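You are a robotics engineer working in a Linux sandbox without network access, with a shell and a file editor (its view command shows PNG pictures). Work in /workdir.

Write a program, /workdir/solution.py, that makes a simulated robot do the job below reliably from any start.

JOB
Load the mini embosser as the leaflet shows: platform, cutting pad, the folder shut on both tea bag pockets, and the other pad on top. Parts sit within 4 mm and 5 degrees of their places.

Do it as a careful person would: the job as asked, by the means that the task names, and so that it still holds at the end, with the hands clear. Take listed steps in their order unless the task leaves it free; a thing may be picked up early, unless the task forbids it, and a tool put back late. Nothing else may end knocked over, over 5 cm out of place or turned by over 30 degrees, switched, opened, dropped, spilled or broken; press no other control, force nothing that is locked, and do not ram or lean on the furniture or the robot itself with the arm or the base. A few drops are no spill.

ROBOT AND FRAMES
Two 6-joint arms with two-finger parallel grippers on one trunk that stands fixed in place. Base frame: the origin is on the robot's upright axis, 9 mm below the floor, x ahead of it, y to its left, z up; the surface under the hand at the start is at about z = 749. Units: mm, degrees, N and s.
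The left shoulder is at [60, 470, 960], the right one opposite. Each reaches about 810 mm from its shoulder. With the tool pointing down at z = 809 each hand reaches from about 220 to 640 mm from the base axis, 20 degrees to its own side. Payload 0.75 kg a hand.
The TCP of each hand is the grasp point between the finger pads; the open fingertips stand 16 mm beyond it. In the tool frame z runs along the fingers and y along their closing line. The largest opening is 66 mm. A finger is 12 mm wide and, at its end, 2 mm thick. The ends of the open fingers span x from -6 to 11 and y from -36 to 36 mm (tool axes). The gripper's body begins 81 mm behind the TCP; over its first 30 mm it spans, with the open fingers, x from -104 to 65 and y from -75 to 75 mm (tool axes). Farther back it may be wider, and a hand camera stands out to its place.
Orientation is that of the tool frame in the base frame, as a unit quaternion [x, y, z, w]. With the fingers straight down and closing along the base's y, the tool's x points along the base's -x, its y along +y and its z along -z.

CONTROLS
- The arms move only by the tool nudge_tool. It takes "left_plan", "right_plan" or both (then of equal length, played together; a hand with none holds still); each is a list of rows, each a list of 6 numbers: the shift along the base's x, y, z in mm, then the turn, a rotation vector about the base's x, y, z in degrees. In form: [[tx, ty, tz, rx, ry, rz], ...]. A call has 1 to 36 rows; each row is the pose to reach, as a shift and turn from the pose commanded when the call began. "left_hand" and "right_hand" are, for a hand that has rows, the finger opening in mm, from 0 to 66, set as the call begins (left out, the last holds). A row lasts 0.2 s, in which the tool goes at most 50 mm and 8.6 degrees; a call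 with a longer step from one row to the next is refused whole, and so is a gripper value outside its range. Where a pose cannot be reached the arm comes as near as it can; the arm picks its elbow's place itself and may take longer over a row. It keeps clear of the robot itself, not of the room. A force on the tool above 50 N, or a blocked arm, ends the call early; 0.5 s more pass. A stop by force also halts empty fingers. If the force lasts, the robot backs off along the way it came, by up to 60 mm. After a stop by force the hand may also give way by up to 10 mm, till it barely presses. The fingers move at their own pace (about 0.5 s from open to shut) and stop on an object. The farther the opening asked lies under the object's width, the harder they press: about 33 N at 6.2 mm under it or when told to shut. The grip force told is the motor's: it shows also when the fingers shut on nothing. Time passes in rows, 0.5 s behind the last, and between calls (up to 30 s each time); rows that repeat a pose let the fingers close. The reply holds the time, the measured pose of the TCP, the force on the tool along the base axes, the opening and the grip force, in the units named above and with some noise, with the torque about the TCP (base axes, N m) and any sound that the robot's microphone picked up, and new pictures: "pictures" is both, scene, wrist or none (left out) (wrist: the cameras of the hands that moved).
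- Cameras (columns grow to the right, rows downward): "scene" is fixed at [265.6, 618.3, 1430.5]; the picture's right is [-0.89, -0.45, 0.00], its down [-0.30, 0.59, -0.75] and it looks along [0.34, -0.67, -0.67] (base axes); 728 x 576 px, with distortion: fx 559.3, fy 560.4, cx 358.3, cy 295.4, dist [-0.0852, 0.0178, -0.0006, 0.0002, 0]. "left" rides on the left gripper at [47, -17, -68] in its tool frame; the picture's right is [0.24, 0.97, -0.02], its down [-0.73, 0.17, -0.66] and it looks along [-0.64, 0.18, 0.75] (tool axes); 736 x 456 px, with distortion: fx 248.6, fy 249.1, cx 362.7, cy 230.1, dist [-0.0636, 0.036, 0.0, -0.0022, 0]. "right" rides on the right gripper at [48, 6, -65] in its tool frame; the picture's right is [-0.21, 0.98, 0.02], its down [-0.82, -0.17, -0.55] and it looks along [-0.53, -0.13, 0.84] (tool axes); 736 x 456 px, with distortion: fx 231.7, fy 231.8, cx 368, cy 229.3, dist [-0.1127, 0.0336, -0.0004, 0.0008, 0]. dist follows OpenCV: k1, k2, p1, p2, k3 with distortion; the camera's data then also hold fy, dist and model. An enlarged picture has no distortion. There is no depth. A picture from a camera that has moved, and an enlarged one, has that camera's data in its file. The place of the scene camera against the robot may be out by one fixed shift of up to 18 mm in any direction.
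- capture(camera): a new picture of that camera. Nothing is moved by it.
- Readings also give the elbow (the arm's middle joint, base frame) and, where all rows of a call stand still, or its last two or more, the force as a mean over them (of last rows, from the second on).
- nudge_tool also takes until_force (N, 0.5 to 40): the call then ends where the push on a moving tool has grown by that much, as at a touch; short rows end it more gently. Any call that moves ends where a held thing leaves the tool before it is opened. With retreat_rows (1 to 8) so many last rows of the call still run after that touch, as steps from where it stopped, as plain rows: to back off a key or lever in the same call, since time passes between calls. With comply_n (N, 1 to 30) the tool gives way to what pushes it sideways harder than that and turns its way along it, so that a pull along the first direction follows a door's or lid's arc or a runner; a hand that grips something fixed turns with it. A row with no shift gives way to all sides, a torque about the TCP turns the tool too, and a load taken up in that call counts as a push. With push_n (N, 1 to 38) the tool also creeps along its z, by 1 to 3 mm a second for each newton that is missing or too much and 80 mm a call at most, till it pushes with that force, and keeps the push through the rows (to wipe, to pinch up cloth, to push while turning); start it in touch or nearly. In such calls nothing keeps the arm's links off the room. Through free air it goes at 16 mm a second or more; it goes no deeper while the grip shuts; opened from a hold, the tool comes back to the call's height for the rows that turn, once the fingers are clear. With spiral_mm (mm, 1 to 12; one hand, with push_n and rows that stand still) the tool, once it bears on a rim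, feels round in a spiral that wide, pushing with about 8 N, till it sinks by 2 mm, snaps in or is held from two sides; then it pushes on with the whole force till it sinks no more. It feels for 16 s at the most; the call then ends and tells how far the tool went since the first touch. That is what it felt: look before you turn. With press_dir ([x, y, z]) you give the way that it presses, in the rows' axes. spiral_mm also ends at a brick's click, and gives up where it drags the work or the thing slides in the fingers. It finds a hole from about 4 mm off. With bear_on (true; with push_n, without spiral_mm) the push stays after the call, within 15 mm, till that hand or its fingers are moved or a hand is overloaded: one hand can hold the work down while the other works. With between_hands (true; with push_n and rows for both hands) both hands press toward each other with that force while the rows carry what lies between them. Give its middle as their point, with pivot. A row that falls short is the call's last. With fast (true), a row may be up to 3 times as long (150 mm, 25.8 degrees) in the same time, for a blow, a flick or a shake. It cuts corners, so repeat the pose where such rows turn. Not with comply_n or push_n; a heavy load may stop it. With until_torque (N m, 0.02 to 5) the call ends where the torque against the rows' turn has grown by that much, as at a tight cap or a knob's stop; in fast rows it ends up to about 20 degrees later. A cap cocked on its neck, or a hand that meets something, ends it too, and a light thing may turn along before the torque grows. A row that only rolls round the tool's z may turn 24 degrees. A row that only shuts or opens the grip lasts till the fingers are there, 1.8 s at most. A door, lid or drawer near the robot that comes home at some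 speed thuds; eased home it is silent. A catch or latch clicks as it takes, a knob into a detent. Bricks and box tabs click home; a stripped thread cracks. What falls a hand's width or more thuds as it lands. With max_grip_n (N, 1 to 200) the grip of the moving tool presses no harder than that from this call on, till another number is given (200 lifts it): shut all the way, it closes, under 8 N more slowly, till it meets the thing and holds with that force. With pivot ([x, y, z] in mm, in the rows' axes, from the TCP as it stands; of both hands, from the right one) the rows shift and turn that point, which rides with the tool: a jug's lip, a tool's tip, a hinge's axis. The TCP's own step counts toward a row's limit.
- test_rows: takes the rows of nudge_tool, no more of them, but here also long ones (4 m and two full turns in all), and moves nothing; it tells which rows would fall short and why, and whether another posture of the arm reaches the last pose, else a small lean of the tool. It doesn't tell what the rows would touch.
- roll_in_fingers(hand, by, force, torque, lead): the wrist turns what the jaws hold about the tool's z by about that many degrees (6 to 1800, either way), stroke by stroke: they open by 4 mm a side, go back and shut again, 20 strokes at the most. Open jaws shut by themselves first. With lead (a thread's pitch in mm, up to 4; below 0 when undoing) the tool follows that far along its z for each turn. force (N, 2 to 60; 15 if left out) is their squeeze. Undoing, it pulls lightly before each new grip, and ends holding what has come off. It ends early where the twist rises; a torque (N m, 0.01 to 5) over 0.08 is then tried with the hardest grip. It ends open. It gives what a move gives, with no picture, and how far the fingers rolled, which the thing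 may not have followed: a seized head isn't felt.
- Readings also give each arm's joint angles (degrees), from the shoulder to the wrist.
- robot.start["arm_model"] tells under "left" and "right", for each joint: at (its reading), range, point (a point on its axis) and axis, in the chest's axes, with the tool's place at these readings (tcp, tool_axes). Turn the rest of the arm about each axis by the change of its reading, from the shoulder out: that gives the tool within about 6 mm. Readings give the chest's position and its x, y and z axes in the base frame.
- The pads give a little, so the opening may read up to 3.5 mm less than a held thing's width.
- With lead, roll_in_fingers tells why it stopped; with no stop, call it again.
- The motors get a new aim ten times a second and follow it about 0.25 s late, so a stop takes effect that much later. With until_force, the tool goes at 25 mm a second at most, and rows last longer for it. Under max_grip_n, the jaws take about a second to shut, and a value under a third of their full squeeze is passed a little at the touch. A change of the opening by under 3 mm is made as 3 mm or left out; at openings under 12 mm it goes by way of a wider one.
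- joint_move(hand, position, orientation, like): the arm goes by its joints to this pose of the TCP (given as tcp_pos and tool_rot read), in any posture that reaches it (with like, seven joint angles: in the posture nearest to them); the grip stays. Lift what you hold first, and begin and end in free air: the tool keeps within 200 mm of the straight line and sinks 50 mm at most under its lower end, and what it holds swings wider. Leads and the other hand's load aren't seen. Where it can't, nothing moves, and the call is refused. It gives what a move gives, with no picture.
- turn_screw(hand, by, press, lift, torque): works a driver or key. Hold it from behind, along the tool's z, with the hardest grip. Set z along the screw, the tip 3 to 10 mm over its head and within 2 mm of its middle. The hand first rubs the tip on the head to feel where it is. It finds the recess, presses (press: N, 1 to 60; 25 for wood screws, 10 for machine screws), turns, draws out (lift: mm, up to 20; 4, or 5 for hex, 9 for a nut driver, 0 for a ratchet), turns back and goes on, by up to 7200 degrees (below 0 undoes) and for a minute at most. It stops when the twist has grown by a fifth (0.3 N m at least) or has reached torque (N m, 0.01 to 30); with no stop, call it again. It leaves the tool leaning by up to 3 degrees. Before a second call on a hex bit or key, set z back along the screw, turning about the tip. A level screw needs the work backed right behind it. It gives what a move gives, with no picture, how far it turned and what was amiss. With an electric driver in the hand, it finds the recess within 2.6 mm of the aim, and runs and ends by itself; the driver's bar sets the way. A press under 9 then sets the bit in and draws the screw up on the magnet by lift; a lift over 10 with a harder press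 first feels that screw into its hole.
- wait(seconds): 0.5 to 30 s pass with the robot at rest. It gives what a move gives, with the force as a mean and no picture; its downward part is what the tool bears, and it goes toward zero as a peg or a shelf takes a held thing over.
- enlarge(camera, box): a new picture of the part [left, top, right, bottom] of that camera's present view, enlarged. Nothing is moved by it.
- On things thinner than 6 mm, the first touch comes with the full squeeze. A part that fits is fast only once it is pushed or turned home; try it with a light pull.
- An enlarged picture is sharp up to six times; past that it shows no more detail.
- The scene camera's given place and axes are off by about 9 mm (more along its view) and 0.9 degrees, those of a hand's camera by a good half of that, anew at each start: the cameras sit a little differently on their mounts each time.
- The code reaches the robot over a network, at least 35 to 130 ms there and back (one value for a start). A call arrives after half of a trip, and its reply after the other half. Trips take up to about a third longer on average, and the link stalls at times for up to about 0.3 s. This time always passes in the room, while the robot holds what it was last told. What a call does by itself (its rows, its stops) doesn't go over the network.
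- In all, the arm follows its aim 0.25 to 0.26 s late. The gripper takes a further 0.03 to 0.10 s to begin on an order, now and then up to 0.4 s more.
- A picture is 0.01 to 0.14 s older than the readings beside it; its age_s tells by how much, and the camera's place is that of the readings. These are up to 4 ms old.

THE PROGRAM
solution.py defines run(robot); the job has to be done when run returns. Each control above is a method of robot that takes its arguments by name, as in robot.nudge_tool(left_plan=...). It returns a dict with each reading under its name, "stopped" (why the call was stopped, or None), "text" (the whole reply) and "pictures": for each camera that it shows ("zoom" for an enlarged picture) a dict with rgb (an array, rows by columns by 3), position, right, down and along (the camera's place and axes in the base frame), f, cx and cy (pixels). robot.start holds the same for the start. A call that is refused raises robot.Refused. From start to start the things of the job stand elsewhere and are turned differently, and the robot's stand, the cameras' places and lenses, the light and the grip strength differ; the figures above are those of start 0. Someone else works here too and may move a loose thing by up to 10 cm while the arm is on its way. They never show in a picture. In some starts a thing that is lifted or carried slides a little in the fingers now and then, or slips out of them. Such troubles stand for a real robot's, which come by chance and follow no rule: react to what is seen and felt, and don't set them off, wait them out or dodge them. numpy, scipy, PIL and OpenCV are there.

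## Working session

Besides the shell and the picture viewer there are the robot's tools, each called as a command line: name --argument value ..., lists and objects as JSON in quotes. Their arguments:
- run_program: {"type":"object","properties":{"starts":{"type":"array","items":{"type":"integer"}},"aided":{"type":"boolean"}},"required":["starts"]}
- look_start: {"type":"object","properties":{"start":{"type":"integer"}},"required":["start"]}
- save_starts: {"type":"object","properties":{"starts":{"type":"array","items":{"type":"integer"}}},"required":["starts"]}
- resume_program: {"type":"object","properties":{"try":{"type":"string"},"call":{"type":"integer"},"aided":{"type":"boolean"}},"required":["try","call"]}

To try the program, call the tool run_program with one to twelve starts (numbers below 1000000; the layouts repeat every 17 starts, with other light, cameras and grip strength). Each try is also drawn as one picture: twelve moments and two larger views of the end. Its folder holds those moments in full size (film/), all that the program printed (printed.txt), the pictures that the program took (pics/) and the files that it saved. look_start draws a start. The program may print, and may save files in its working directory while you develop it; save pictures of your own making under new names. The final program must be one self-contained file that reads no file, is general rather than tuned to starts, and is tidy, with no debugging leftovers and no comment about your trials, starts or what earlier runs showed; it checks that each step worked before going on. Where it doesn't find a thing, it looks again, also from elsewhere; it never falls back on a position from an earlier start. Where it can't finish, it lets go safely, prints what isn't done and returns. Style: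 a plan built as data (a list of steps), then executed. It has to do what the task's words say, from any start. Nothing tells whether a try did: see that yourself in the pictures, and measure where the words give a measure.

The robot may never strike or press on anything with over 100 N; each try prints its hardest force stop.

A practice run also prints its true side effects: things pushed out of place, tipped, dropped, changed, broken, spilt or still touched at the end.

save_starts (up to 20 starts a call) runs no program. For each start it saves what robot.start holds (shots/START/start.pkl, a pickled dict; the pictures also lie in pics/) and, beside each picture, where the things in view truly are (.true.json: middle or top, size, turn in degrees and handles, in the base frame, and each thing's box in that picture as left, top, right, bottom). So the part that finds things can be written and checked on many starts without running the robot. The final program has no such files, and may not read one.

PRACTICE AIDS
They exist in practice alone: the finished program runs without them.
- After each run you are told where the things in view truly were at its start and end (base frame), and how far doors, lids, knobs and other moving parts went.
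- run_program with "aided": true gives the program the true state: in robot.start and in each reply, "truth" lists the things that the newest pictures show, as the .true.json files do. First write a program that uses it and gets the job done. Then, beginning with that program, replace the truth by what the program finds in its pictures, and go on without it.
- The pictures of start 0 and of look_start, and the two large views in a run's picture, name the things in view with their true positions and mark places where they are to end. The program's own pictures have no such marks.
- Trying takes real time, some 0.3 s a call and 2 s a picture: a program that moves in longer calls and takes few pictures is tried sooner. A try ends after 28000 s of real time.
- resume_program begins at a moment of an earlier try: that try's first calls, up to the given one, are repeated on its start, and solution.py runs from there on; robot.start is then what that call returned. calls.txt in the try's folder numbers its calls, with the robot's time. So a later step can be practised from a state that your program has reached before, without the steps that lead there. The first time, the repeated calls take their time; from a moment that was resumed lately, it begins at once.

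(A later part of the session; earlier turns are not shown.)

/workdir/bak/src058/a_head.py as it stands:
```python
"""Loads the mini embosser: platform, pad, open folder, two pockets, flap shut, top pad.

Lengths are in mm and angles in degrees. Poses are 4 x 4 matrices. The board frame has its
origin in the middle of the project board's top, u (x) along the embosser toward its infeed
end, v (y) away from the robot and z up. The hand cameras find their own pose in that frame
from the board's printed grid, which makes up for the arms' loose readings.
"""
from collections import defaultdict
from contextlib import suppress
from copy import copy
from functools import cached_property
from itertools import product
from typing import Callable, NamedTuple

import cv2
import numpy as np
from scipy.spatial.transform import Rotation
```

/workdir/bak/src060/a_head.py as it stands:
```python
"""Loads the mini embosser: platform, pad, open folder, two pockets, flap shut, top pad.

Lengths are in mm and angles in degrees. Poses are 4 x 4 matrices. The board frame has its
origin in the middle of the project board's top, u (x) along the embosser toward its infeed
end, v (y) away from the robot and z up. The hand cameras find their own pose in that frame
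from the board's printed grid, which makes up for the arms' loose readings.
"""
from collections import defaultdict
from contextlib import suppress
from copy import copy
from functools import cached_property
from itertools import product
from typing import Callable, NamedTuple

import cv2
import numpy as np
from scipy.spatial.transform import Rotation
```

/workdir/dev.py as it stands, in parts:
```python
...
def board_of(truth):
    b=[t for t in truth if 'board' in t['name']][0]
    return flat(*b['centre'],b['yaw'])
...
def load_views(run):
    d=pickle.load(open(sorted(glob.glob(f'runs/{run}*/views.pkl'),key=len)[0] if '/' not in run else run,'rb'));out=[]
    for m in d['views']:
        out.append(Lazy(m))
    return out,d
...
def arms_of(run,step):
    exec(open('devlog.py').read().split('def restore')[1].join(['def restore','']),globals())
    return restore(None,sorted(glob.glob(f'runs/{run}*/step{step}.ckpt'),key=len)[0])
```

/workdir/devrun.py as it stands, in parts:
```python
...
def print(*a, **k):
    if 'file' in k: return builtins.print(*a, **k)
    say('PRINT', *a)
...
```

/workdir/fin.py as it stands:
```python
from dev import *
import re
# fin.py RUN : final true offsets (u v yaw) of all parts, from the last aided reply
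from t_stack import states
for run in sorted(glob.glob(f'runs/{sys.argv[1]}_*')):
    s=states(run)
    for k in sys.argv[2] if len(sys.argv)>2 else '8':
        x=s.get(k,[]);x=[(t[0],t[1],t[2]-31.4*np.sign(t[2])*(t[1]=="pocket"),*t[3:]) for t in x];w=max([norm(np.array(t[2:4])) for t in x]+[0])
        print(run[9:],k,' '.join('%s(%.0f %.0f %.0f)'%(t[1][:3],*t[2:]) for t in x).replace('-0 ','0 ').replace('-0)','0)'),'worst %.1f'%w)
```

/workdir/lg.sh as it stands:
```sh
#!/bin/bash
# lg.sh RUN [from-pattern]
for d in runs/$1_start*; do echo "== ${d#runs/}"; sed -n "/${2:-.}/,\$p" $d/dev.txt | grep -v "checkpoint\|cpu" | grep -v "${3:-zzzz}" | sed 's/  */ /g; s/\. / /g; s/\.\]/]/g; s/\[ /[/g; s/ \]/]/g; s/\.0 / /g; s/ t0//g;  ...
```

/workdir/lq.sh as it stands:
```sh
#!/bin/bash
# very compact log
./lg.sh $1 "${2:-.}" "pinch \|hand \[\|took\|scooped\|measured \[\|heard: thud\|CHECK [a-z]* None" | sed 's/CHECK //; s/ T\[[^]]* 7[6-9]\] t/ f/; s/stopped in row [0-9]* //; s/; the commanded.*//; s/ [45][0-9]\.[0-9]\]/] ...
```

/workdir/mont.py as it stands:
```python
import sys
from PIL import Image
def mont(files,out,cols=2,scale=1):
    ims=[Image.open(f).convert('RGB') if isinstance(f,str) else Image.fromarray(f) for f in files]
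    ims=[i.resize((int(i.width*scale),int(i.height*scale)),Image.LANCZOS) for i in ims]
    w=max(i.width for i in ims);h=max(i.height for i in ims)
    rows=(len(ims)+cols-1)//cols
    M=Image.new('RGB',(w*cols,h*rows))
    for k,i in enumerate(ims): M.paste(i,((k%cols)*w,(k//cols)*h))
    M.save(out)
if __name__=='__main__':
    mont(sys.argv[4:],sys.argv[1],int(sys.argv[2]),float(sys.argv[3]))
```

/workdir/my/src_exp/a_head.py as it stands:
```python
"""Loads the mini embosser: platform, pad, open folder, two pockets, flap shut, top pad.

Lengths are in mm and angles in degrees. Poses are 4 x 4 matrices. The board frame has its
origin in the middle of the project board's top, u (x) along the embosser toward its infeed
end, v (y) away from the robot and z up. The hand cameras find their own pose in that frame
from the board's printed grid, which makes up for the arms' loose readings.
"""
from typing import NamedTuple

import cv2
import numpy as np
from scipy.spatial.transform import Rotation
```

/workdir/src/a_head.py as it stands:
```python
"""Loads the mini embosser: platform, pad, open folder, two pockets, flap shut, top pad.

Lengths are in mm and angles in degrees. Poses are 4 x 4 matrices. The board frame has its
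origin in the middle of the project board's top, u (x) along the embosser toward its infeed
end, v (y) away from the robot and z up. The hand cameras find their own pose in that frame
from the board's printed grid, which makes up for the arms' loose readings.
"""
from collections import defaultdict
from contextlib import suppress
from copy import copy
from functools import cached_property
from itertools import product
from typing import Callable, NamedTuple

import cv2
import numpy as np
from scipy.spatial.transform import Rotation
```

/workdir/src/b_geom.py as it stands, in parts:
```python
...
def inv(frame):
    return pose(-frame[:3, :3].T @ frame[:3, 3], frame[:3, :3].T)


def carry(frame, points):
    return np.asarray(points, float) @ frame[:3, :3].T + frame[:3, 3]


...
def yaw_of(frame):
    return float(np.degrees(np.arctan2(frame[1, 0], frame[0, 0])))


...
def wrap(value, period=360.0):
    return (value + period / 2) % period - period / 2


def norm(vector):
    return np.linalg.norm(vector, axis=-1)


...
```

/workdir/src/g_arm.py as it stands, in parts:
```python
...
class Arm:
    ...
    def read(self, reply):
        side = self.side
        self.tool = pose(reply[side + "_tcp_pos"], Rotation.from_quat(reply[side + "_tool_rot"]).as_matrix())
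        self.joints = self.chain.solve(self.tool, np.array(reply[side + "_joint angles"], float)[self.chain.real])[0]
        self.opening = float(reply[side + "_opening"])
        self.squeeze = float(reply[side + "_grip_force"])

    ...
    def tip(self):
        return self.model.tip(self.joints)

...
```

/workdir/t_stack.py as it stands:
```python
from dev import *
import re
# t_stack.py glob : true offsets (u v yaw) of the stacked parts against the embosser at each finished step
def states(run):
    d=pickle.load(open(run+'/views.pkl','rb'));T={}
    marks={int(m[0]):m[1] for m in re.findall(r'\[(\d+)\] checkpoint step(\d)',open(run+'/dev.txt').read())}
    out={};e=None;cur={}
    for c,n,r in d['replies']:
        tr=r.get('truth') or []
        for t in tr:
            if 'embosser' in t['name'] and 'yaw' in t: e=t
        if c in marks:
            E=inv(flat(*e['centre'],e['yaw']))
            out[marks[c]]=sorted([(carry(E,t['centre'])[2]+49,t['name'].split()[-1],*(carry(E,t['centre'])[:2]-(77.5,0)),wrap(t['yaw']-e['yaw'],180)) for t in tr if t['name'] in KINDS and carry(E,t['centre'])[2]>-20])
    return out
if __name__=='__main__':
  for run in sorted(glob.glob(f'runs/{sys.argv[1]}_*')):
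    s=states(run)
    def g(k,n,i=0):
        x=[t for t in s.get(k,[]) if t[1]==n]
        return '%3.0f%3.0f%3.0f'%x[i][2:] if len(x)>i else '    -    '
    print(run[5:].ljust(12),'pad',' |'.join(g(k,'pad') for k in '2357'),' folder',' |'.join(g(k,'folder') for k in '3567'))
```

run_program --starts '[65,66,67,68,69,70,71,72,73,74,75,78]' --aided true

```text
start 65: the program ran to its end; ended at 469 s after 166 calls; force stops 0; side effects: mini folder on the floor; picture: runs/060_start65/film.png
truly, at the start (base frame, mm): mini platform middle [557.0, -350.0, 751.0], turned 80.0 degrees; mini cutting pad middle [452.0, -316.0, 756.0], turned -97.0 degrees; mini embossing folder middle [378.0, 143.0, 757.0], turned 99.0 degrees; small tea bag pocket middle [370.0, -11.0, 755.0], turned -91.0 degrees; small tea bag pocket middle [358.0, -126.0, 755.0], turned -99.0 degrees; mini cutting pad middle [350.0, -306.0, 756.0], turned -95.0 degrees; mini folder flap middle [322.0, 134.0, 757.0], turned to 180.0 degrees (shut 0.0, open 180.0); mini crank middle [535.0, -11.0, 810.0], turned to -0.0 degrees (shut 0.0, open 360.0); mini embosser middle [553.0, -43.0, 793.0], turned -96.0 degrees; grey project board middle [472.0, -97.0, 744.0], turned -96.0 degrees; mini roller middle [555.0, -20.0, 763.0], turned to -0.0 degrees (shut 0.0, open 360.0); leaflet middle [757.0, -172.0, 865.0], turned -98.0 degrees
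truly, at the end (base frame, mm): mini platform middle [546.0, -123.0, 781.0], turned -96.0 degrees; mini cutting pad middle [545.0, -123.0, 789.0], turned -96.0 degrees; small tea bag pocket middle [372.0, -2.0, 755.0], turned -99.0 degrees; small tea bag pocket middle [363.0, -114.0, 755.0], turned -111.0 degrees; mini cutting pad middle [351.0, -310.0, 756.0], turned -95.0 degrees; grey project board middle [472.0, -101.0, 744.0], turned -96.0 degrees; mini crank middle [534.0, -15.0, 810.0], turned to -0.0 degrees (shut 0.0, open 360.0); mini embosser middle [552.0, -46.0, 793.0], turned -96.0 degrees; leaflet middle [757.0, -172.0, 865.0], turned -98.0 degrees
truly, parts that move: mini folder flap turns from 0 (shut) to 180 (open) degrees: 180 at the start, 180 to 180 on the way, 180 at the end; mini crank turns from 0 (shut) to 360 (open) degrees: -0 at the start, -0 to -0 on the way, -0 at the end; mini roller turns from 0 (shut) to 360 (open) degrees: -0 at the start, -0 to -0 on the way, -0 at the end

start 66: the program ran to its end; ended at 606 s after 255 calls; force stops 0; side effects: none; picture: runs/060_start66/film.png
truly, at the start (base frame, mm): mini platform middle [622.0, -311.0, 757.0], turned -168.0 degrees; mini cutting pad middle [475.0, -256.0, 762.0], turned -90.0 degrees; mini embossing folder middle [348.0, 195.0, 763.0], turned 106.0 degrees; small tea bag pocket middle [358.0, 37.0, 761.0], turned -84.0 degrees; small tea bag pocket middle [360.0, -78.0, 761.0], turned -92.0 degrees; mini cutting pad middle [372.0, -258.0, 762.0], turned -88.0 degrees; mini folder flap middle [293.0, 179.0, 763.0], turned to 180.0 degrees (shut 0.0, open 180.0); mini crank middle [522.0, 56.0, 816.0], turned to -0.0 degrees (shut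 0.0, open 360.0); grey project board middle [469.0, -36.0, 750.0], turned -89.0 degrees; mini embosser middle [543.0, 27.0, 799.0], turned -89.0 degrees; mini roller middle [543.0, 50.0, 769.0], turned to -0.0 degrees (shut 0.0, open 360.0)
truly, at the end (base frame, mm): mini platform middle [545.0, -53.0, 787.0], turned -89.0 degrees; mini cutting pad middle [544.0, -51.0, 804.0], turned -89.0 degrees; mini embossing folder middle [545.0, -49.0, 798.0], turned -90.0 degrees; small tea bag pocket middle [549.0, -81.0, 800.0], turned -91.0 degrees; small tea bag pocket middle [546.0, -15.0, 800.0], turned -87.0 degrees; mini cutting pad middle [544.0, -51.0, 795.0], turned -89.0 degrees; mini folder flap middle [545.0, -49.0, 801.0], turned to -0.0 degrees (shut 0.0, open 180.0); grey project board middle [469.0, -38.0, 750.0], turned -89.0 degrees; mini crank middle [521.0, 54.0, 816.0], turned to -0.2 degrees (shut 0.0, open 360.0); mini embosser middle [543.0, 26.0, 799.0], turned -89.0 degrees; mini roller middle [543.0, 48.0, 769.0], turned to -0.2 degrees (shut 0.0, open 360.0); leaflet middle [773.0, -15.0, 871.0], turned -81.0 degrees
truly, parts that move: mini folder flap turns from 0 (shut) to 180 (open) degrees: 180 at the start, -0 to 180 on the way, -0 at the end; mini crank turns from 0 (shut) to 360 (open) degrees: -0 at the start, -0.2 to -0 on the way, -0.2 at the end; mini roller turns from 0 (shut) to 360 (open) degrees: -0 at the start, -0.2 to -0 on the way, -0.2 at the end

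start 67: the program ran to its end; ended at 572 s after 261 calls; force stops 0; side effects: none; picture: runs/060_start67/film.png
truly, at the start (base frame, mm): mini platform middle [385.0, -124.0, 761.0], turned 94.0 degrees; mini cutting pad middle [414.0, -296.0, 765.0], turned -91.0 degrees; mini embossing folder middle [298.0, 160.0, 767.0], turned -93.0 degrees; small tea bag pocket middle [301.0, -1.0, 764.0], turned -85.0 degrees; small tea bag pocket middle [301.0, -116.0, 764.0], turned -93.0 degrees; mini cutting pad middle [311.0, -296.0, 765.0], turned -89.0 degrees; mini crank middle [464.0, 16.0, 820.0], turned to -0.0 degrees (shut 0.0, open 360.0); mini folder flap middle [355.0, 157.0, 767.0], turned to 180.0 degrees (shut 0.0, open 180.0); grey project board middle [411.0, -76.0, 754.0], turned -90.0 degrees; mini embosser middle [486.0, -13.0, 803.0], turned -90.0 degrees; mini roller middle [486.0, 9.0, 773.0], turned to -0.0 degrees (shut 0.0, open 360.0); leaflet middle [701.0, -3.0, 874.0], turned -87.0 degrees
truly, at the end (base frame, mm): mini platform middle [486.0, -91.0, 791.0], turned -90.0 degrees; mini cutting pad middle [486.0, -90.0, 799.0], turned -90.0 degrees; mini embossing folder middle [487.0, -91.0, 801.0], turned -89.0 degrees; small tea bag pocket middle [486.0, -59.0, 803.0], turned -89.0 degrees; small tea bag pocket middle [485.0, -122.0, 803.0], turned -89.0 degrees; mini cutting pad middle [486.0, -91.0, 808.0], turned -90.0 degrees; mini folder flap middle [487.0, -91.0, 805.0], turned to -0.0 degrees (shut 0.0, open 180.0); grey project board middle [411.0, -76.0, 754.0], turned -90.0 degrees; mini crank middle [464.0, 16.0, 820.0], turned to -0.2 degrees (shut 0.0, open 360.0); mini embosser middle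 [486.0, -13.0, 803.0], turned -90.0 degrees; leaflet middle [701.0, -3.0, 874.0], turned -87.0 degrees
truly, parts that move: mini crank turns from 0 (shut) to 360 (open) degrees: -0 at the start, -0.2 to -0 on the way, -0.2 at the end; mini folder flap turns from 0 (shut) to 180 (open) degrees: 180 at the start, -0 to 180 on the way, -0 at the end; mini roller turns from 0 (shut) to 360 (open) degrees: -0 at the start, -0.2 to -0 on the way, -0.2 at the end

start 68: the program ran to its end; ended at 611 s after 259 calls; force stops 0; side effects: none; picture: runs/060_start68/film.png
truly, at the start (base frame, mm): mini platform middle [603.0, -328.0, 768.0], turned 96.0 degrees; mini cutting pad middle [505.0, -263.0, 772.0], turned -89.0 degrees; mini embossing folder middle [374.0, 188.0, 774.0], turned 93.0 degrees; small tea bag pocket middle [384.0, 29.0, 771.0], turned -83.0 degrees; small tea bag pocket middle [387.0, -86.0, 771.0], turned -91.0 degrees; mini cutting pad middle [402.0, -266.0, 772.0], turned -88.0 degrees; mini folder flap middle [317.0, 185.0, 774.0], turned to 180.0 degrees (shut 0.0, open 180.0); mini crank middle [548.0, 50.0, 827.0], turned to -0.0 degrees (shut 0.0, open 360.0); mini embosser middle [570.0, 21.0, 810.0], turned -88.0 degrees; grey project board middle [496.0, -43.0, 761.0], turned -88.0 degrees
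truly, at the end (base frame, mm): mini platform middle [573.0, -56.0, 798.0], turned -88.0 degrees; mini cutting pad middle [573.0, -54.0, 806.0], turned -89.0 degrees; mini embossing folder middle [572.0, -57.0, 808.0], turned -89.0 degrees; small tea bag pocket middle [569.0, -26.0, 810.0], turned -90.0 degrees; small tea bag pocket middle [572.0, -88.0, 810.0], turned -89.0 degrees; mini cutting pad middle [572.0, -57.0, 815.0], turned -89.0 degrees; mini folder flap middle [572.0, -57.0, 812.0], turned to -0.0 degrees (shut 0.0, open 180.0); grey project board middle [496.0, -43.0, 761.0], turned -88.0 degrees; mini crank middle [548.0, 50.0, 827.0], turned to -0.2 degrees (shut 0.0, open 360.0); mini embosser middle [570.0, 21.0, 810.0], turned -88.0 degrees
truly, parts that move: mini folder flap turns from 0 (shut) to 180 (open) degrees: 180 at the start, -0 to 180 on the way, -0 at the end; mini crank turns from 0 (shut) to 360 (open) degrees: -0 at the start, -0.2 to -0 on the way, -0.2 at the end; mini roller turns from 0 (shut) to 360 (open) degrees: -0 at the start, -0.2 to -0 on the way, -0.2 at the end

start 69: the program ran to its end; ended at 545 s after 234 calls; force stops 0; side effects: none; picture: runs/060_start69/film.png
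truly, at the start (base frame, mm): mini platform middle [489.0, -397.0, 752.0], turned -93.0 degrees; mini cutting pad middle [387.0, -361.0, 757.0], turned -94.0 degrees; mini embossing folder middle [292.0, 102.0, 758.0], turned -89.0 degrees; small tea bag pocket middle [291.0, -60.0, 756.0], turned -88.0 degrees; small tea bag pocket middle [284.0, -175.0, 756.0], turned -96.0 degrees; mini cutting pad middle [284.0, -355.0, 757.0], turned -92.0 degrees; mini crank middle [455.0, -52.0, 811.0], turned to -0.0 degrees (shut 0.0, open 360.0); mini folder flap middle [349.0, 103.0, 758.0], turned to 180.0 degrees (shut 0.0, open 180.0); mini embosser middle [475.0, -83.0, 794.0], turned -93.0 degrees; mini roller middle [476.0, -60.0, 764.0], turned to -0.0 degrees (shut 0.0, open 360.0); grey project board middle [396.0, -141.0, 745.0], turned -93.0 degrees; leaflet middle [700.0, -86.0, 866.0], turned -103.0 degrees
truly, at the end (base frame, mm): mini platform middle [470.0, -159.0, 782.0], turned -93.0 degrees; mini cutting pad middle [470.0, -161.0, 799.0], turned -93.0 degrees; mini embossing folder middle [471.0, -161.0, 793.0], turned -94.0 degrees; small tea bag pocket middle [469.0, -193.0, 794.0], turned -96.0 degrees; small tea bag pocket middle [472.0, -131.0, 794.0], turned -97.0 degrees; mini cutting pad middle [470.0, -160.0, 790.0], turned -94.0 degrees; mini folder flap middle [471.0, -161.0, 796.0], turned to -0.0 degrees (shut 0.0, open 180.0); grey project board middle [396.0, -141.0, 745.0], turned -93.0 degrees; mini crank middle [455.0, -52.0, 811.0], turned to -0.2 degrees (shut 0.0, open 360.0); mini embosser middle [475.0, -83.0, 794.0], turned -93.0 degrees
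truly, parts that move: mini crank turns from 0 (shut) to 360 (open) degrees: -0 at the start, -0.2 to -0 on the way, -0.2 at the end; mini folder flap turns from 0 (shut) to 180 (open) degrees: 180 at the start, -0 to 180 on the way, -0 at the end; mini roller turns from 0 (shut) to 360 (open) degrees: -0 at the start, -0.2 to -0 on the way, -0.2 at the end

start 70: the program ran to its end; ended at 524 s after 237 calls; force stops 0; side effects: none; picture: runs/060_start70/film.png
truly, at the start (base frame, mm): mini platform middle [612.0, -231.0, 758.0], turned 86.0 degrees; mini cutting pad middle [499.0, -275.0, 763.0], turned -84.0 degrees; mini embossing folder middle [332.0, 167.0, 764.0], turned 94.0 degrees; small tea bag pocket middle [353.0, 5.0, 762.0], turned -78.0 degrees; small tea bag pocket middle [366.0, -110.0, 762.0], turned -86.0 degrees; mini cutting pad middle [397.0, -287.0, 763.0], turned -82.0 degrees; mini folder flap middle [275.0, 163.0, 764.0], turned to 180.0 degrees (shut 0.0, open 180.0); mini crank middle [514.0, 40.0, 818.0], turned to -0.0 degrees (shut 0.0, open 360.0); grey project board middle [471.0, -57.0, 751.0], turned -83.0 degrees; mini embosser middle [538.0, 13.0, 800.0], turned -83.0 degrees; mini roller middle [536.0, 36.0, 771.0], turned to -0.0 degrees (shut 0.0, open 360.0)
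truly, at the end (base frame, mm): mini platform middle [546.0, -64.0, 788.0], turned -83.0 degrees; mini cutting pad middle [546.0, -64.0, 796.0], turned -83.0 degrees; mini embossing folder middle [548.0, -65.0, 799.0], turned -83.0 degrees; small tea bag pocket middle [552.0, -97.0, 801.0], turned -82.0 degrees; small tea bag pocket middle [545.0, -33.0, 801.0], turned -80.0 degrees; mini cutting pad middle [546.0, -63.0, 805.0], turned -83.0 degrees; mini folder flap middle [548.0, -65.0, 803.0], turned to -0.0 degrees (shut 0.0, open 180.0); grey project board middle [471.0, -57.0, 751.0], turned -83.0 degrees; mini crank middle [514.0, 40.0, 818.0], turned to -0.2 degrees (shut 0.0, open 360.0); mini embosser middle [538.0, 13.0, 800.0], turned -83.0 degrees; leaflet middle [745.0, -4.0, 872.0], turned -81.0 degrees
truly, parts that move: mini folder flap turns from 0 (shut) to 180 (open) degrees: 180 at the start, -0 to 180 on the way, -0 at the end; mini crank turns from 0 (shut) to 360 (open) degrees: -0 at the start, -0.2 to -0 on the way, -0.2 at the end; mini roller turns from 0 (shut) to 360 (open) degrees: -0 at the start, -0.2 to -0 on the way, -0.2 at the end

start 71: the program ran to its end; ended at 494 s after 222 calls; force stops 0; side effects: none; picture: runs/060_start71/film.png
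truly, at the start (base frame, mm): mini platform middle [568.0, -313.0, 755.0], turned 99.0 degrees; mini cutting pad middle [479.0, -321.0, 760.0], turned -88.0 degrees; mini embossing folder middle [339.0, 125.0, 761.0], turned 92.0 degrees; small tea bag pocket middle [349.0, -33.0, 759.0], turned -82.0 degrees; small tea bag pocket middle [356.0, -147.0, 759.0], turned -90.0 degrees; mini cutting pad middle [376.0, -327.0, 760.0], turned -86.0 degrees; mini folder flap middle [282.0, 123.0, 761.0], turned to 180.0 degrees (shut 0.0, open 180.0); mini crank middle [512.0, -6.0, 814.0], turned to -0.0 degrees (shut 0.0, open 360.0); mini embosser middle [535.0, -34.0, 797.0], turned -87.0 degrees; mini roller middle [533.0, -12.0, 767.0], turned to -0.0 degrees (shut 0.0, open 360.0); grey project board middle [463.0, -101.0, 748.0], turned -87.0 degrees
truly, at the end (base frame, mm): mini platform middle [540.0, -112.0, 785.0], turned -87.0 degrees; mini cutting pad middle [540.0, -113.0, 802.0], turned -87.0 degrees; mini embossing folder middle [539.0, -112.0, 796.0], turned -87.0 degrees; small tea bag pocket middle [536.0, -79.0, 797.0], turned -90.0 degrees; small tea bag pocket middle [539.0, -144.0, 797.0], turned -90.0 degrees; mini cutting pad middle [540.0, -112.0, 793.0], turned -87.0 degrees; mini folder flap middle [539.0, -112.0, 799.0], turned to -0.0 degrees (shut 0.0, open 180.0); grey project board middle [463.0, -101.0, 748.0], turned -87.0 degrees; mini crank middle [512.0, -6.0, 814.0], turned to -0.2 degrees (shut 0.0, open 360.0); mini embosser middle [535.0, -34.0, 797.0], turned -87.0 degrees
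truly, parts that move: mini folder flap turns from 0 (shut) to 180 (open) degrees: 180 at the start, -0 to 180 on the way, -0 at the end; mini crank turns from 0 (shut) to 360 (open) degrees: -0 at the start, -0.2 to -0 on the way, -0.2 at the end; mini roller turns from 0 (shut) to 360 (open) degrees: -0 at the start, -0.2 to -0 on the way, -0.2 at the end

start 72: the program ran to its end; ended at 445 s after 201 calls; force stops 0; side effects: none; picture: runs/060_start72/film.png
truly, at the start (base frame, mm): mini platform middle [594.0, -383.0, 761.0], turned -80.0 degrees; mini cutting pad middle [470.0, -317.0, 766.0], turned -90.0 degrees; mini embossing folder middle [346.0, 137.0, 767.0], turned 103.0 degrees; small tea bag pocket middle [352.0, -24.0, 765.0], turned -84.0 degrees; small tea bag pocket middle [354.0, -139.0, 765.0], turned -92.0 degrees; mini cutting pad middle [367.0, -319.0, 766.0], turned -88.0 degrees; mini folder flap middle [291.0, 124.0, 767.0], turned to 180.0 degrees (shut 0.0, open 180.0); mini crank middle [515.0, -4.0, 820.0], turned to -0.0 degrees (shut 0.0, open 360.0); mini embosser middle [537.0, -33.0, 803.0], turned -89.0 degrees; mini roller middle [536.0, -10.0, 773.0], turned to -0.0 degrees (shut 0.0, open 360.0); grey project board middle [463.0, -97.0, 754.0], turned -89.0 degrees
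truly, at the end (base frame, mm): mini platform middle [539.0, -110.0, 791.0], turned -89.0 degrees; mini cutting pad middle [539.0, -110.0, 799.0], turned -89.0 degrees; mini embossing folder middle [540.0, -110.0, 802.0], turned -90.0 degrees; small tea bag pocket middle [539.0, -78.0, 803.0], turned -87.0 degrees; small tea bag pocket middle [540.0, -141.0, 803.0], turned -89.0 degrees; mini cutting pad middle [539.0, -110.0, 808.0], turned -89.0 degrees; mini folder flap middle [540.0, -110.0, 805.0], turned to -0.0 degrees (shut 0.0, open 180.0); grey project board middle [463.0, -97.0, 754.0], turned -89.0 degrees; mini crank middle [515.0, -4.0, 820.0], turned to -0.1 degrees (shut 0.0, open 360.0); mini embosser middle [537.0, -33.0, 803.0], turned -89.0 degrees; leaflet middle [769.0, -90.0, 875.0], turned -96.0 degrees
truly, parts that move: mini folder flap turns from 0 (shut) to 180 (open) degrees: 180 at the start, -0 to 180 on the way, -0 at the end; mini crank turns from 0 (shut) to 360 (open) degrees: -0 at the start, -0.1 to -0 on the way, -0.1 at the end; mini roller turns from 0 (shut) to 360 (open) degrees: -0 at the start, -0.1 to -0 on the way, -0.1 at the end

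start 73: the program ran to its end; ended at 465 s after 214 calls; force stops 0; side effects: none; picture: runs/060_start73/film.png
truly, at the start (base frame, mm): mini platform middle [443.0, -326.0, 750.0], turned -95.0 degrees; mini cutting pad middle [364.0, -317.0, 754.0], turned -93.0 degrees; mini embossing folder middle [259.0, 142.0, 756.0], turned -92.0 degrees; small tea bag pocket middle [260.0, -19.0, 753.0], turned -87.0 degrees; small tea bag pocket middle [256.0, -133.0, 753.0], turned -95.0 degrees; mini cutting pad middle [261.0, -314.0, 754.0], turned -91.0 degrees; mini crank middle [425.0, -7.0, 809.0], turned to -0.0 degrees (shut 0.0, open 360.0); mini folder flap middle [316.0, 140.0, 756.0], turned to 180.0 degrees (shut 0.0, open 180.0); mini embosser middle [445.0, -37.0, 792.0], turned -92.0 degrees; mini roller middle [445.0, -14.0, 762.0], turned to -0.0 degrees (shut 0.0, open 360.0); grey project board middle [368.0, -97.0, 743.0], turned -92.0 degrees; leaflet middle [664.0, -144.0, 863.0], turned -90.0 degrees
truly, at the end (base frame, mm): mini platform middle [441.0, -114.0, 780.0], turned -92.0 degrees; mini cutting pad middle [441.0, -115.0, 788.0], turned -91.0 degrees; mini embossing folder middle [442.0, -113.0, 790.0], turned -94.0 degrees; small tea bag pocket middle [446.0, -82.0, 792.0], turned -96.0 degrees; small tea bag pocket middle [440.0, -144.0, 792.0], turned -97.0 degrees; mini cutting pad middle [441.0, -115.0, 797.0], turned -92.0 degrees; mini folder flap middle [442.0, -113.0, 794.0], turned to -0.0 degrees (shut 0.0, open 180.0); grey project board middle [368.0, -97.0, 743.0], turned -92.0 degrees; mini crank middle [425.0, -7.0, 809.0], turned to -0.1 degrees (shut 0.0, open 360.0); mini embosser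 middle [445.0, -37.0, 792.0], turned -92.0 degrees; leaflet middle [664.0, -144.0, 863.0], turned -90.0 degrees
truly, parts that move: mini crank turns from 0 (shut) to 360 (open) degrees: -0 at the start, -0.1 to -0 on the way, -0.1 at the end; mini folder flap turns from 0 (shut) to 180 (open) degrees: 180 at the start, -0 to 180 on the way, -0 at the end; mini roller turns from 0 (shut) to 360 (open) degrees: -0 at the start, -0.1 to -0 on the way, -0.1 at the end

start 74: the program ran to its end; ended at 467 s after 210 calls; force stops 0; side effects: none; picture: runs/060_start74/film.png
truly, at the start (base frame, mm): mini platform middle [502.0, -410.0, 758.0], turned 81.0 degrees; mini cutting pad middle [417.0, -393.0, 763.0], turned -97.0 degrees; mini embossing folder middle [351.0, 73.0, 764.0], turned 84.0 degrees; small tea bag pocket middle [336.0, -88.0, 762.0], turned -91.0 degrees; small tea bag pocket middle [324.0, -202.0, 762.0], turned -99.0 degrees; mini cutting pad middle [315.0, -382.0, 763.0], turned -95.0 degrees; mini folder flap middle [295.0, 78.0, 764.0], turned to 180.0 degrees (shut 0.0, open 180.0); mini crank middle [501.0, -88.0, 817.0], turned to -0.0 degrees (shut 0.0, open 360.0); mini embosser middle [518.0, -120.0, 800.0], turned -96.0 degrees; mini roller middle [521.0, -97.0, 770.0], turned to -0.0 degrees (shut 0.0, open 360.0); grey project board middle [437.0, -174.0, 751.0], turned -96.0 degrees
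truly, at the end (base frame, mm): mini platform middle [510.0, -197.0, 788.0], turned -96.0 degrees; mini cutting pad middle [510.0, -196.0, 796.0], turned -96.0 degrees; mini embossing folder middle [510.0, -197.0, 799.0], turned -97.0 degrees; small tea bag pocket middle [506.0, -230.0, 800.0], turned -98.0 degrees; small tea bag pocket middle [512.0, -167.0, 800.0], turned -97.0 degrees; mini cutting pad middle [510.0, -197.0, 805.0], turned -96.0 degrees; mini folder flap middle [510.0, -197.0, 802.0], turned to -0.0 degrees (shut 0.0, open 180.0); grey project board middle [437.0, -174.0, 751.0], turned -96.0 degrees; mini crank middle [501.0, -88.0, 817.0], turned to -0.1 degrees (shut 0.0, open 360.0); mini embosser middle [518.0, -120.0, 800.0], turned -96.0 degrees; mini roller middle [521.0, -97.0, 770.0], turned to -0.1 degrees (shut 0.0, open 360.0)
truly, parts that move: mini folder flap turns from 0 (shut) to 180 (open) degrees: 180 at the start, -0 to 180 on the way, -0 at the end; mini crank turns from 0 (shut) to 360 (open) degrees: -0 at the start, -0.1 to -0 on the way, -0.1 at the end; mini roller turns from 0 (shut) to 360 (open) degrees: -0 at the start, -0.1 to -0 on the way, -0.1 at the end

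start 75: the program ran to its end; ended at 507 s after 225 calls; force stops 0; side effects: none; picture: runs/060_start75/film.png
truly, at the start (base frame, mm): mini platform middle [566.0, -318.0, 758.0], turned 80.0 degrees; mini cutting pad middle [480.0, -308.0, 763.0], turned -93.0 degrees; mini embossing folder middle [379.0, 147.0, 765.0], turned 91.0 degrees; small tea bag pocket middle [378.0, -9.0, 762.0], turned -87.0 degrees; small tea bag pocket middle [374.0, -124.0, 762.0], turned -95.0 degrees; mini cutting pad middle [377.0, -304.0, 763.0], turned -91.0 degrees; mini folder flap middle [322.0, 147.0, 765.0], turned to 180.0 degrees (shut 0.0, open 180.0); mini crank middle [543.0, 2.0, 818.0], turned to -0.0 degrees (shut 0.0, open 360.0); mini embosser middle [563.0, -28.0, 800.0], turned -92.0 degrees; mini roller middle [563.0, -6.0, 771.0], turned to -0.0 degrees (shut 0.0, open 360.0); grey project board middle [485.0, -88.0, 751.0], turned -92.0 degrees
truly, at the end (base frame, mm): mini platform middle [561.0, -107.0, 788.0], turned -92.0 degrees; mini cutting pad middle [561.0, -104.0, 796.0], turned -92.0 degrees; mini embossing folder middle [562.0, -105.0, 799.0], turned -92.0 degrees; small tea bag pocket middle [563.0, -73.0, 801.0], turned -92.0 degrees; small tea bag pocket middle [559.0, -135.0, 801.0], turned -91.0 degrees; mini cutting pad middle [561.0, -105.0, 805.0], turned -92.0 degrees; mini folder flap middle [562.0, -105.0, 803.0], turned to -0.0 degrees (shut 0.0, open 180.0); grey project board middle [485.0, -88.0, 751.0], turned -92.0 degrees; mini crank middle [543.0, 2.0, 818.0], turned to -0.1 degrees (shut 0.0, open 360.0); mini embosser middle [563.0, -28.0, 800.0], turned -92.0 degrees
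truly, parts that move: mini folder flap turns from 0 (shut) to 180 (open) degrees: 180 at the start, -0 to 180 on the way, -0 at the end; mini crank turns from 0 (shut) to 360 (open) degrees: -0 at the start, -0.1 to -0 on the way, -0.1 at the end; mini roller turns from 0 (shut) to 360 (open) degrees: -0 at the start, -0.1 to -0 on the way, -0.1 at the end

start 78: the program ran to its end; ended at 790 s after 359 calls; force stops 0; side effects: none; picture: runs/060_start78/film.png
truly, at the start (base frame, mm): mini platform middle [619.0, -230.0, 758.0], turned 84.0 degrees; mini cutting pad middle [526.0, -232.0, 763.0], turned -86.0 degrees; mini embossing folder middle [374.0, 210.0, 765.0], turned 86.0 degrees; small tea bag pocket middle [389.0, 52.0, 762.0], turned -80.0 degrees; small tea bag pocket middle [398.0, -62.0, 762.0], turned -88.0 degrees; mini cutting pad middle [423.0, -241.0, 763.0], turned -84.0 degrees; mini folder flap middle [317.0, 215.0, 765.0], turned to 180.0 degrees (shut 0.0, open 180.0); mini crank middle [551.0, 83.0, 818.0], turned to -0.0 degrees (shut 0.0, open 360.0); mini embosser middle [574.0, 55.0, 800.0], turned -85.0 degrees; mini roller middle [572.0, 78.0, 771.0], turned to -0.0 degrees (shut 0.0, open 360.0); grey project board middle [505.0, -13.0, 751.0], turned -85.0 degrees
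truly, at the end (base frame, mm): mini platform middle [582.0, -22.0, 788.0], turned -85.0 degrees; mini cutting pad middle [581.0, -22.0, 805.0], turned -85.0 degrees; mini embossing folder middle [581.0, -22.0, 799.0], turned -86.0 degrees; small tea bag pocket middle [578.0, 10.0, 801.0], turned -88.0 degrees; small tea bag pocket middle [582.0, -53.0, 801.0], turned -85.0 degrees; mini cutting pad middle [582.0, -23.0, 796.0], turned -85.0 degrees; mini folder flap middle [581.0, -22.0, 803.0], turned to -0.0 degrees (shut 0.0, open 180.0); grey project board middle [505.0, -13.0, 751.0], turned -85.0 degrees; mini crank middle [551.0, 83.0, 818.0], turned to -0.3 degrees (shut 0.0, open 360.0); mini embosser middle [574.0, 55.0, 800.0], turned -85.0 degrees; leaflet middle [787.0, 131.0, 872.0], turned -90.0 degrees
truly, parts that move: mini folder flap turns from 0 (shut) to 180 (open) degrees: 180 at the start, -0 to 180 on the way, -0 at the end; mini crank turns from 0 (shut) to 360 (open) degrees: -0 at the start, -0.3 to -0 on the way, -0.3 at the end; mini roller turns from 0 (shut) to 360 (open) degrees: -0 at the start, -0.3 to -0 on the way, -0.3 at the end
```

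```bash
cd /workdir && python3 fin.py 060 8; tail -22 runs/060_start65/dev.txt | cut -c1-200; ./lq.sh 060 | grep "start66\|start78\|start73\|start68" | cut -c1-1700
```

```text
start65 8  worst 0.0
start66 8 pla(2 1 0) pad(0 0 0) fol(-2 1 -1) poc(-5 2 2) poc(-2 4 -2) pad(0 0 0) worst 5.5
start67 8 pla(0 0 0) pad(0 0 0) fol(0 1 1) poc(0 0 1) poc(0 -1 1) pad(0 0 0) worst 1.1
start68 8 pla(0 0 0) pad(-2 0 -1) fol(1 -1 -1) poc(1 -3 -2) poc(0 -2 -1) pad(1 -1 -1) worst 2.8
start69 8 pla(-1 -1 0) pad(0 -1 -1) fol(1 0 -1) poc(2 0 -4) poc(1 0 -3) pad(1 -1 0) worst 2.0
start70 8 pla(0 -1 0) pad(0 -1 0) fol(1 0 0) poc(0 1 3) poc(2 0 1) pad(-1 -1 0) worst 2.0
start71 8 pla(1 1 0) pad(1 1 0) fol(1 0 0) poc(-1 -1 -3) poc(1 -2 -3) pad(2 1 0) worst 2.1
start72 8 pla(0 1 0) pad(0 1 0) fol(0 2 -1) poc(-1 1 2) poc(-1 1 0) pad(0 1 0) worst 1.7
start73 8 pla(0 -1 0) pad(1 -1 1) fol(-1 0 -2) poc(-1 3 -4) poc(-2 -1 -5) pad(1 -1 0) worst 2.8
start74 8 pla(0 0 0) pad(-1 0 0) fol(0 0 -1) poc(1 -1 -1) poc(2 0 -2) pad(0 0 0) worst 1.8
start75 8 pla(2 1 0) pad(-1 1 0) fol(-1 2 0) poc(-1 2 0) poc(-2 0 1) pad(0 1 0) worst 1.9
start78 8 pla(0 1 0) pad(1 1 0) fol(0 0 -1) poc(-1 0 -3) poc(-1 -1 0) pad(0 0 0) worst 1.6
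[38]  hand [0. 0. 0.] droop 0 [256.4  80.   22.2] 0.0 t0 TRUE[257.  80.  15.] 0.0 t0 
[54] took platform [255.2  79.5  13.3] -0.1 t0 TRUE[255.  79.   7.] 0.0 t0  open 57.3 32.8 held [ 2.25  0.   -4.35]
[55]  hand [0. 0. 0.] droop 0 [255.6  77.3  35.3] 0.2 t0 TRUE[255.  77.  29.] 0.0 t0 
[56]  hand [0. 0. 0.] droop 0 [181.2  72.6  55.4] -0.1 t0 TRUE[180.  72.  49.] 0.0 t0 
[59]  hand [0. 0. 0.] droop 0 [15.  75.4 52.2] -0.0 t0 TRUE[14. 75. 46.] 0.0 t0 
[68] CHECK platform [14.6 75.9 43.7] -0.1 t0 TRUE[14. 76. 37.] 0.0 t0   
[68] checkpoint step1
[77] took cutting pad [220.    3.   11.4] -0.9 t0 TRUE[221.   5.  11.] -1.0 t0  open 57.7 2.9 held [ 0.04  0.   -5.39]
[78]  hand [0. 0. 0.] droop 0 [221.5   6.1  43.3] -1.4 t1 TRUE[221.   6.  38.] -1.0 t0 
[79]  hand [0. 0. 0.] droop 0 [ 41.7 -30.4  70.6] 0.2 t0 TRUE[ 41. -31.  66.] 1.0 t0 
[84]  hand [0. 0. 0.] droop 0 [14.7 76.1 63.5] 0.0 t0 TRUE[13. 76. 59.] 0.0 t0 
[90] CHECK cutting pad [16.  75.5 46.7] 0.0 t0 TRUE[15. 75. 45.] 0.0 t0   
[90] checkpoint step2
[98] !! None ['heard: thud']
[99] PRINT the open folder on the pad: the left hand does not hold the folder
[107] CHECK folder None TRUE[-331. -324. -751.] -114.0 t180   
[131] PRINT the open folder on the pad: no folder is to be seen
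[139] CHECK folder None TRUE[-331. -324. -751.] -114.0 t180   
[157] PRINT the open folder on the pad: no folder is to be seen
[165] CHECK folder None TRUE[-331. -324. -751.] -114.0 t180   
[165] PRINT Stopped, as it did not work in several attempts. Not done: the open folder on the pad; the inner pocket in the folder; the outer pocket in the folder; the folder shut; the other pad on top
[166] cpu 76.46288975899999
== 060_start66|[30] slid|[40] slid|[84] platform [15.8 75.7] -0.3 T[16 76] -1 |[109] pad [14 75] 0 T[15 75] 0 |[156] folder [17 72.8] 0.8 T[17 73] 0 f 94.1 |[161] slid|[163] folder [15 76.3] 0 T[15 75] 0 f 94.1 |[184] pocket [-19.2 74.7] 3.1 T[-19 74] 3 f 94.1 |[209] pocket [46.6 78] -0.2 T[48 78] 0 f 94.1 |[222] flap [15 77.6] -1.5 T[14 77] t -0 |[241] pad [15 75.5] 0 T[16 75] 0 |[254] pad [14.5 75.5] 0 T[16 75] 0 T[14 76] -1 |
== 060_start68|[61] platform [14.8 75.2] 0.2 T[16 76] 0 |[88] pad [13 75] 0.8 T[15 75] 0 |[152] folder [16 73.3] 0.8 T[17 73] 0 f 93.2 |[176] pocket [-16.2 70.9] -0.8 T[-15 71] -1 f 93.2 |[195] pocket [47.6 71.1] 0.1 T[49 71] 0 f 93.2 |[208] flap [15 73.6] 2.3 T[18 73] t -0 |[230] pad [15.5 75] 0.8 T[17 74] 0 |[241] pad [14.5 78.5] 0.8 T[16 76] 0 T[17 75] -1 |[258] pad [16 76.5] -0.8 T[17 75] -1 T[17 75] -1 |
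== 060_start73|[23] P the platform is no longer where it was|[54] platform [13.9 74.1] 0.4 T[14 75] 1 |[79] pad [16.5 75.5] 0.8 T[15 75] 1 |[117] folder [14 74.8] -0.8 T[14 74] 0 f 94.2 |[138] pocket [-16.6 76.2] -3.6 T[-17 75] -4 f 94.2 |[159] pocket [45.3 74] -3.6 T[44 74] -4 f 94.2 |[171] flap [15 77.1] -3 T[13 77] t -0 |[199] pad [15 76.5] 0 T[15 76] 0 |[213] pad [15.5 74.5] -0.8 T[15 74] 0 T[13 75] -2 |
== 060_start78|[66] platform [15.3 75.2] 0.6 T[16 75] 0 |[76] !! (right hand): the held thing left the tool|[76] P the right arm did not get there: (right hand): the held thing left the tool; the co|[86] pad None T[219 -7 12] -11 |[96] !! (right hand): the held thing left the tool|[96] P the right arm did not get there: (right hand): the held thing left the tool; the co|[106] pad None T[219 -7 12] -11 |[119] !! (right hand): the held thing left the tool|[119] P the right arm did not get there: (right hand): the held thing left the tool; the c|[129] pad None T[219 -7 12] -11 |[142] !! (right hand): the held thing left the tool|[142] P the right arm did not get there: (right hand): the held thing left the tool; the c|[152] pad None T[219 -7 12] -11 |[161] !! (right hand): the held thing left the tool|[171] pad [15 77] 0.8 T[17 76] 0 |[224] folder [15.5 71.3] 0 T[16 72] 0 f 88.7 |[231] slid|[233] folder [14.5 78.3] 0 T[15 77] 0 f 88.8 |[256] pocket [-15.4 76.1] -5.4 T[-14 76] -6 f 88.8 |[262] slid|[265] pocket [-16.6 75.7] -1.4 T[-16 76] -2 f 88.8 |[287] pocket [45.9 76] 1.2 T[46 75] 1 f 88.8 |[302] flap [15 80.6] -0.8 T[16 79] t -0 |[308] slid|[310] flap [15 76.6] -0.8 T[16 75] t -0 |[323] !! (right hand): the held thing left the tool|[343] pad [15 75.5] 0.8 T[16 75] 0 |[358] pad [15 74.5] 0 T[16 75] 0 T[16 75] -1 |
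```

```bash
cd /workdir && cat > t_65.py <<'E'
from dev import *
run=sys.argv[1]
V,d=load_views(run);B=inv(board_of(d['start']['truth']));L,R=arms_of(run,2)
for c,n,r in d['replies']:
    if int(sys.argv[2])<=c<=int(sys.argv[3]) and 'left_opening' in r:
        L.read(r)
        ts=['%s%s %s t%s'%(t['name'].split()[-1][:3],carry(B,t['centre']).round(),wrap(t.get('yaw',0)-yaw_of(inv(B))).round(),t.get('tilt')) for t in r['truth'] if 'fold' in t['name']]
        print(c,r['left_opening'],r['left_grip_force'],L.tip[:3,3].round(1),np.round(r['left_force']),*ts,r['stopped'] or '')
print([(v.call,v.side) for v in V if int(sys.argv[2])<=v.call<=int(sys.argv[3])])
E
python3 t_65.py 060_start65 91 101; cat sh2.py; ls runs/060_start65/film
```

```text
from dev import *
# usage: sh2.py scale cols run:call ...
ims=[];C={}
for a in sys.argv[3:]:
    run,c=a.split(':')
    if run not in C: C[run]=load_views(run)
    V,d=C[run];l=min(V,key=lambda l:abs(l.call-int(c)));v=l()
    im=u8(255*(v.rgb/255)**.7);cv2.putText(im,f'{run[4:]}:{v.call}',(5,28),0,.8,(255,0,0),2);ims.append(im)
mont(ims,'my/a.png',int(sys.argv[2]),float(sys.argv[1]))
00_0s.png
01_31s.png
02_52s.png
03_94s.png
04_112s.png
05_142s.png
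06_169s.png
07_212s.png
08_250s.png
09_318s.png
10_375s.png
11_469s.pngTraceback (most recent call last):
  File "/workdir/t_65.py", line 7, in <module>
    ts=['%s%s %s t%s'%(t['name'].split()[-1][:3],carry(B,t['centre']).round(),wrap(t.get('yaw',0)-yaw_of(inv(B))).round(),t.get('tilt')) for t in r['truth'] if 'fold' in t['name']]
                                                                              ^^^^^^^^^^^^^^^^^^^^^^^^^^^^^^^^^^^^^^^^^
AttributeError: 'float' object has no attribute 'round'
```

```bash
cd /workdir && sed -i 's/wrap(t.get(.yaw.,0)-yaw_of(inv(B))).round()/round(wrap(t.get("yaw",0)-yaw_of(inv(B))))/' t_65.py && python3 t_65.py 060_start65 91 101; python3 sh2.py .6 2 060_start65:92 060_start65:94 060_start65:98 060_start65:110
```

```text
91 65.9 0.0 [-340.3  -68.9  183.1] [ 3.  0. -5.] fol[-229. -121.   23.] -166 t21 fla[-214. -172.    4.] 96 tNone 
92 65.9 0.0 [-340.3  -68.9  183.2] [ 3. -0. -5.] fol[-229. -121.   23.] -166 t21 fla[-214. -172.    4.] 96 tNone 
93 65.9 0.1 [-236.6 -117.9   69.9] [ 3. -0.  4.] fol[-229. -121.   23.] -166 t21 fla[-214. -172.    4.] 96 tNone 
94 24.2 0.1 [-294.2 -151.    67.8] [-8.  2.  4.] fol[-229. -121.   23.] -166 t21 fla[-214. -172.    4.] 96 tNone 
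95 24.2 0.0 [-294.1 -151.1   24.6] [-8.  3.  6.] fol[-229. -121.   23.] -166 t21 fla[-214. -172.    4.] 96 tNone 
96 24.2 0.0 [-294.3 -151.1   13.3] [-8.  1.  7.] fol[-229. -121.   23.] -166 t21 fla[-214. -172.    4.] 96 tNone 
97 24.6 1.1 [-279.  -145.    13.4] [-8.  8.  7.] fol[-223. -272. -105.] -175 t65 fla[-213. -295. -155.] 96 tNone 
98 0.0 25.5 [-276.  -145.3   13.8] [-6.  3.  4.] fol[-331. -324. -751.] -114 t180 
99 0.0 25.7 [-264.1 -146.8   97.4] [10. -2. -9.] fol[-331. -324. -751.] -114 t180 
100 0.0 25.7 [-264.1 -146.8   97.4] [10. -3. -9.] fol[-331. -324. -751.] -114 t180 
101 0.0 25.7 [-264.1 -146.8   97.4] [10. -3. -8.] fol[-331. -324. -751.] -114 t180 
[(91, 'right'), (93, 'left'), (94, 'left')]
```

View /workdir/my/a.png

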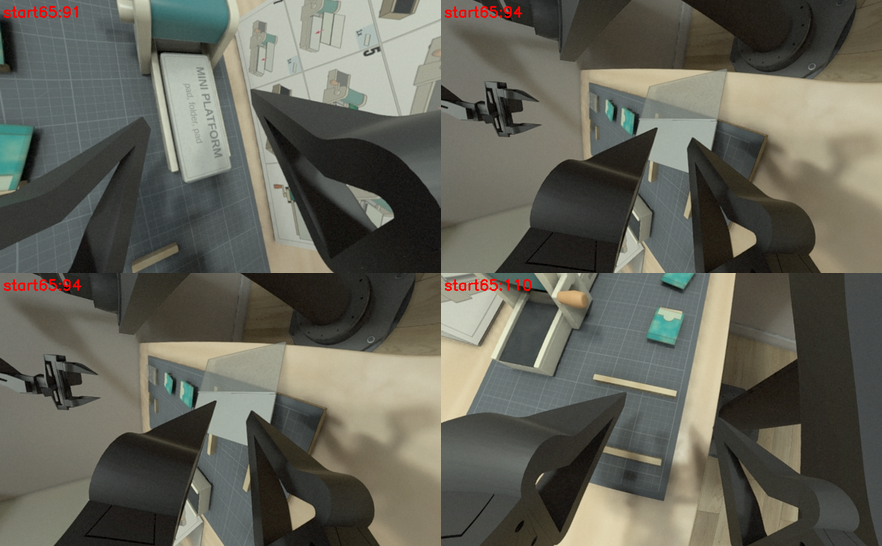

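```bash
cd /workdir && cat > t_tip.py <<'E'
from dev import *
# all aided runs: changes of the folder's pose before it is scooped
import re
for run in sorted(glob.glob('runs/0[3-9]*')):
    try: d=pickle.load(open(run+'/views.pkl','rb'))
    except Exception: continue
    if not d['start'].get('truth') or d['start']['t']>0: continue
    B=inv(board_of(d['start']['truth']));last=None;out=[]
    for c,n,r in d['replies']:
        if r.get('left_opening',66)<20: break
        t=[t for t in r.get('truth') or [] if 'embossing folder' in t['name']]
        if not t: continue
        s=np.r_[carry(B,t[0]['centre']),wrap(t[0]['yaw']-yaw_of(inv(B))),t[0]['tilt']]
        if last is None or norm(wrap(s-last))>4: out.append('%d:%s'%(c,s.round().astype(int)));last=s
    if len(out)>1: print(run[5:],*out)
E
python3 t_tip.py; python3 - <<'E'
import pickle,sys
sys.argv=['x']
from dev import *
d=pickle.load(open('runs/060_start65/views.pkl','rb'));last=None
for c,n,r in d['replies']:
    b=[t for t in r.get('truth') or [] if 'board' in t['name']]
    if b and b[0]['centre']!=last: print(c,b[0]['centre'],end=';');last=b[0]['centre']
E
```

```text
041_start4 1:[-236 -113   13 -168    0] 29:[-236 -114   21 -169   13] 30:[-235 -116   26 -169   23]
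041_start6 1:[-237 -111   13 -180    0] 21:[-236 -120   25 -180   25]
043_start11 1:[-233 -113   14 -171    0] 30:[-233 -116   26 -172   23]
044_start15 1:[-233 -118   13 -165    0] 31:[-233 -120   23 -166   21]
054_start31 1:[-229 -119   13 -165    0] 29:[-226 -155   10 -169   21] 30:[-236 -284 -234 -173  107]
054_start32 1:[-233 -118   13 -165    0] 25:[-233 -120   23 -166   21]
054_start36 1:[-239 -111   13  177    0] 111:[-234 -111   14  176    0]
054_start41 1:[-231 -114   14 -177    0] 33:[-232 -118   26 -178   25]
055_start32 1:[-233 -118   13 -165    0] 42:[-233 -120   23 -166   21]
058_start51 1:[-235 -114   13 -179    0] 34:[-235 -117   25 -179   25]
059_start57 1:[-237 -111   13 -180    0] 33:[-237 -120   25 -180   25]
060_start65 1:[-229 -119   13 -165    0] 33:[-229 -121   23 -166   21] 97:[-223 -272 -105 -175   65]
060_start68 1:[-235 -114   13 -179    0] 30:[-235 -117   25 -179   25]
060_start75 1:[-231 -114   14 -177    0] 30:[-230 -120   25 -180   25]
1 [472.0, -97.0, 744.0];98 [472.0, -101.0, 744.0];
```

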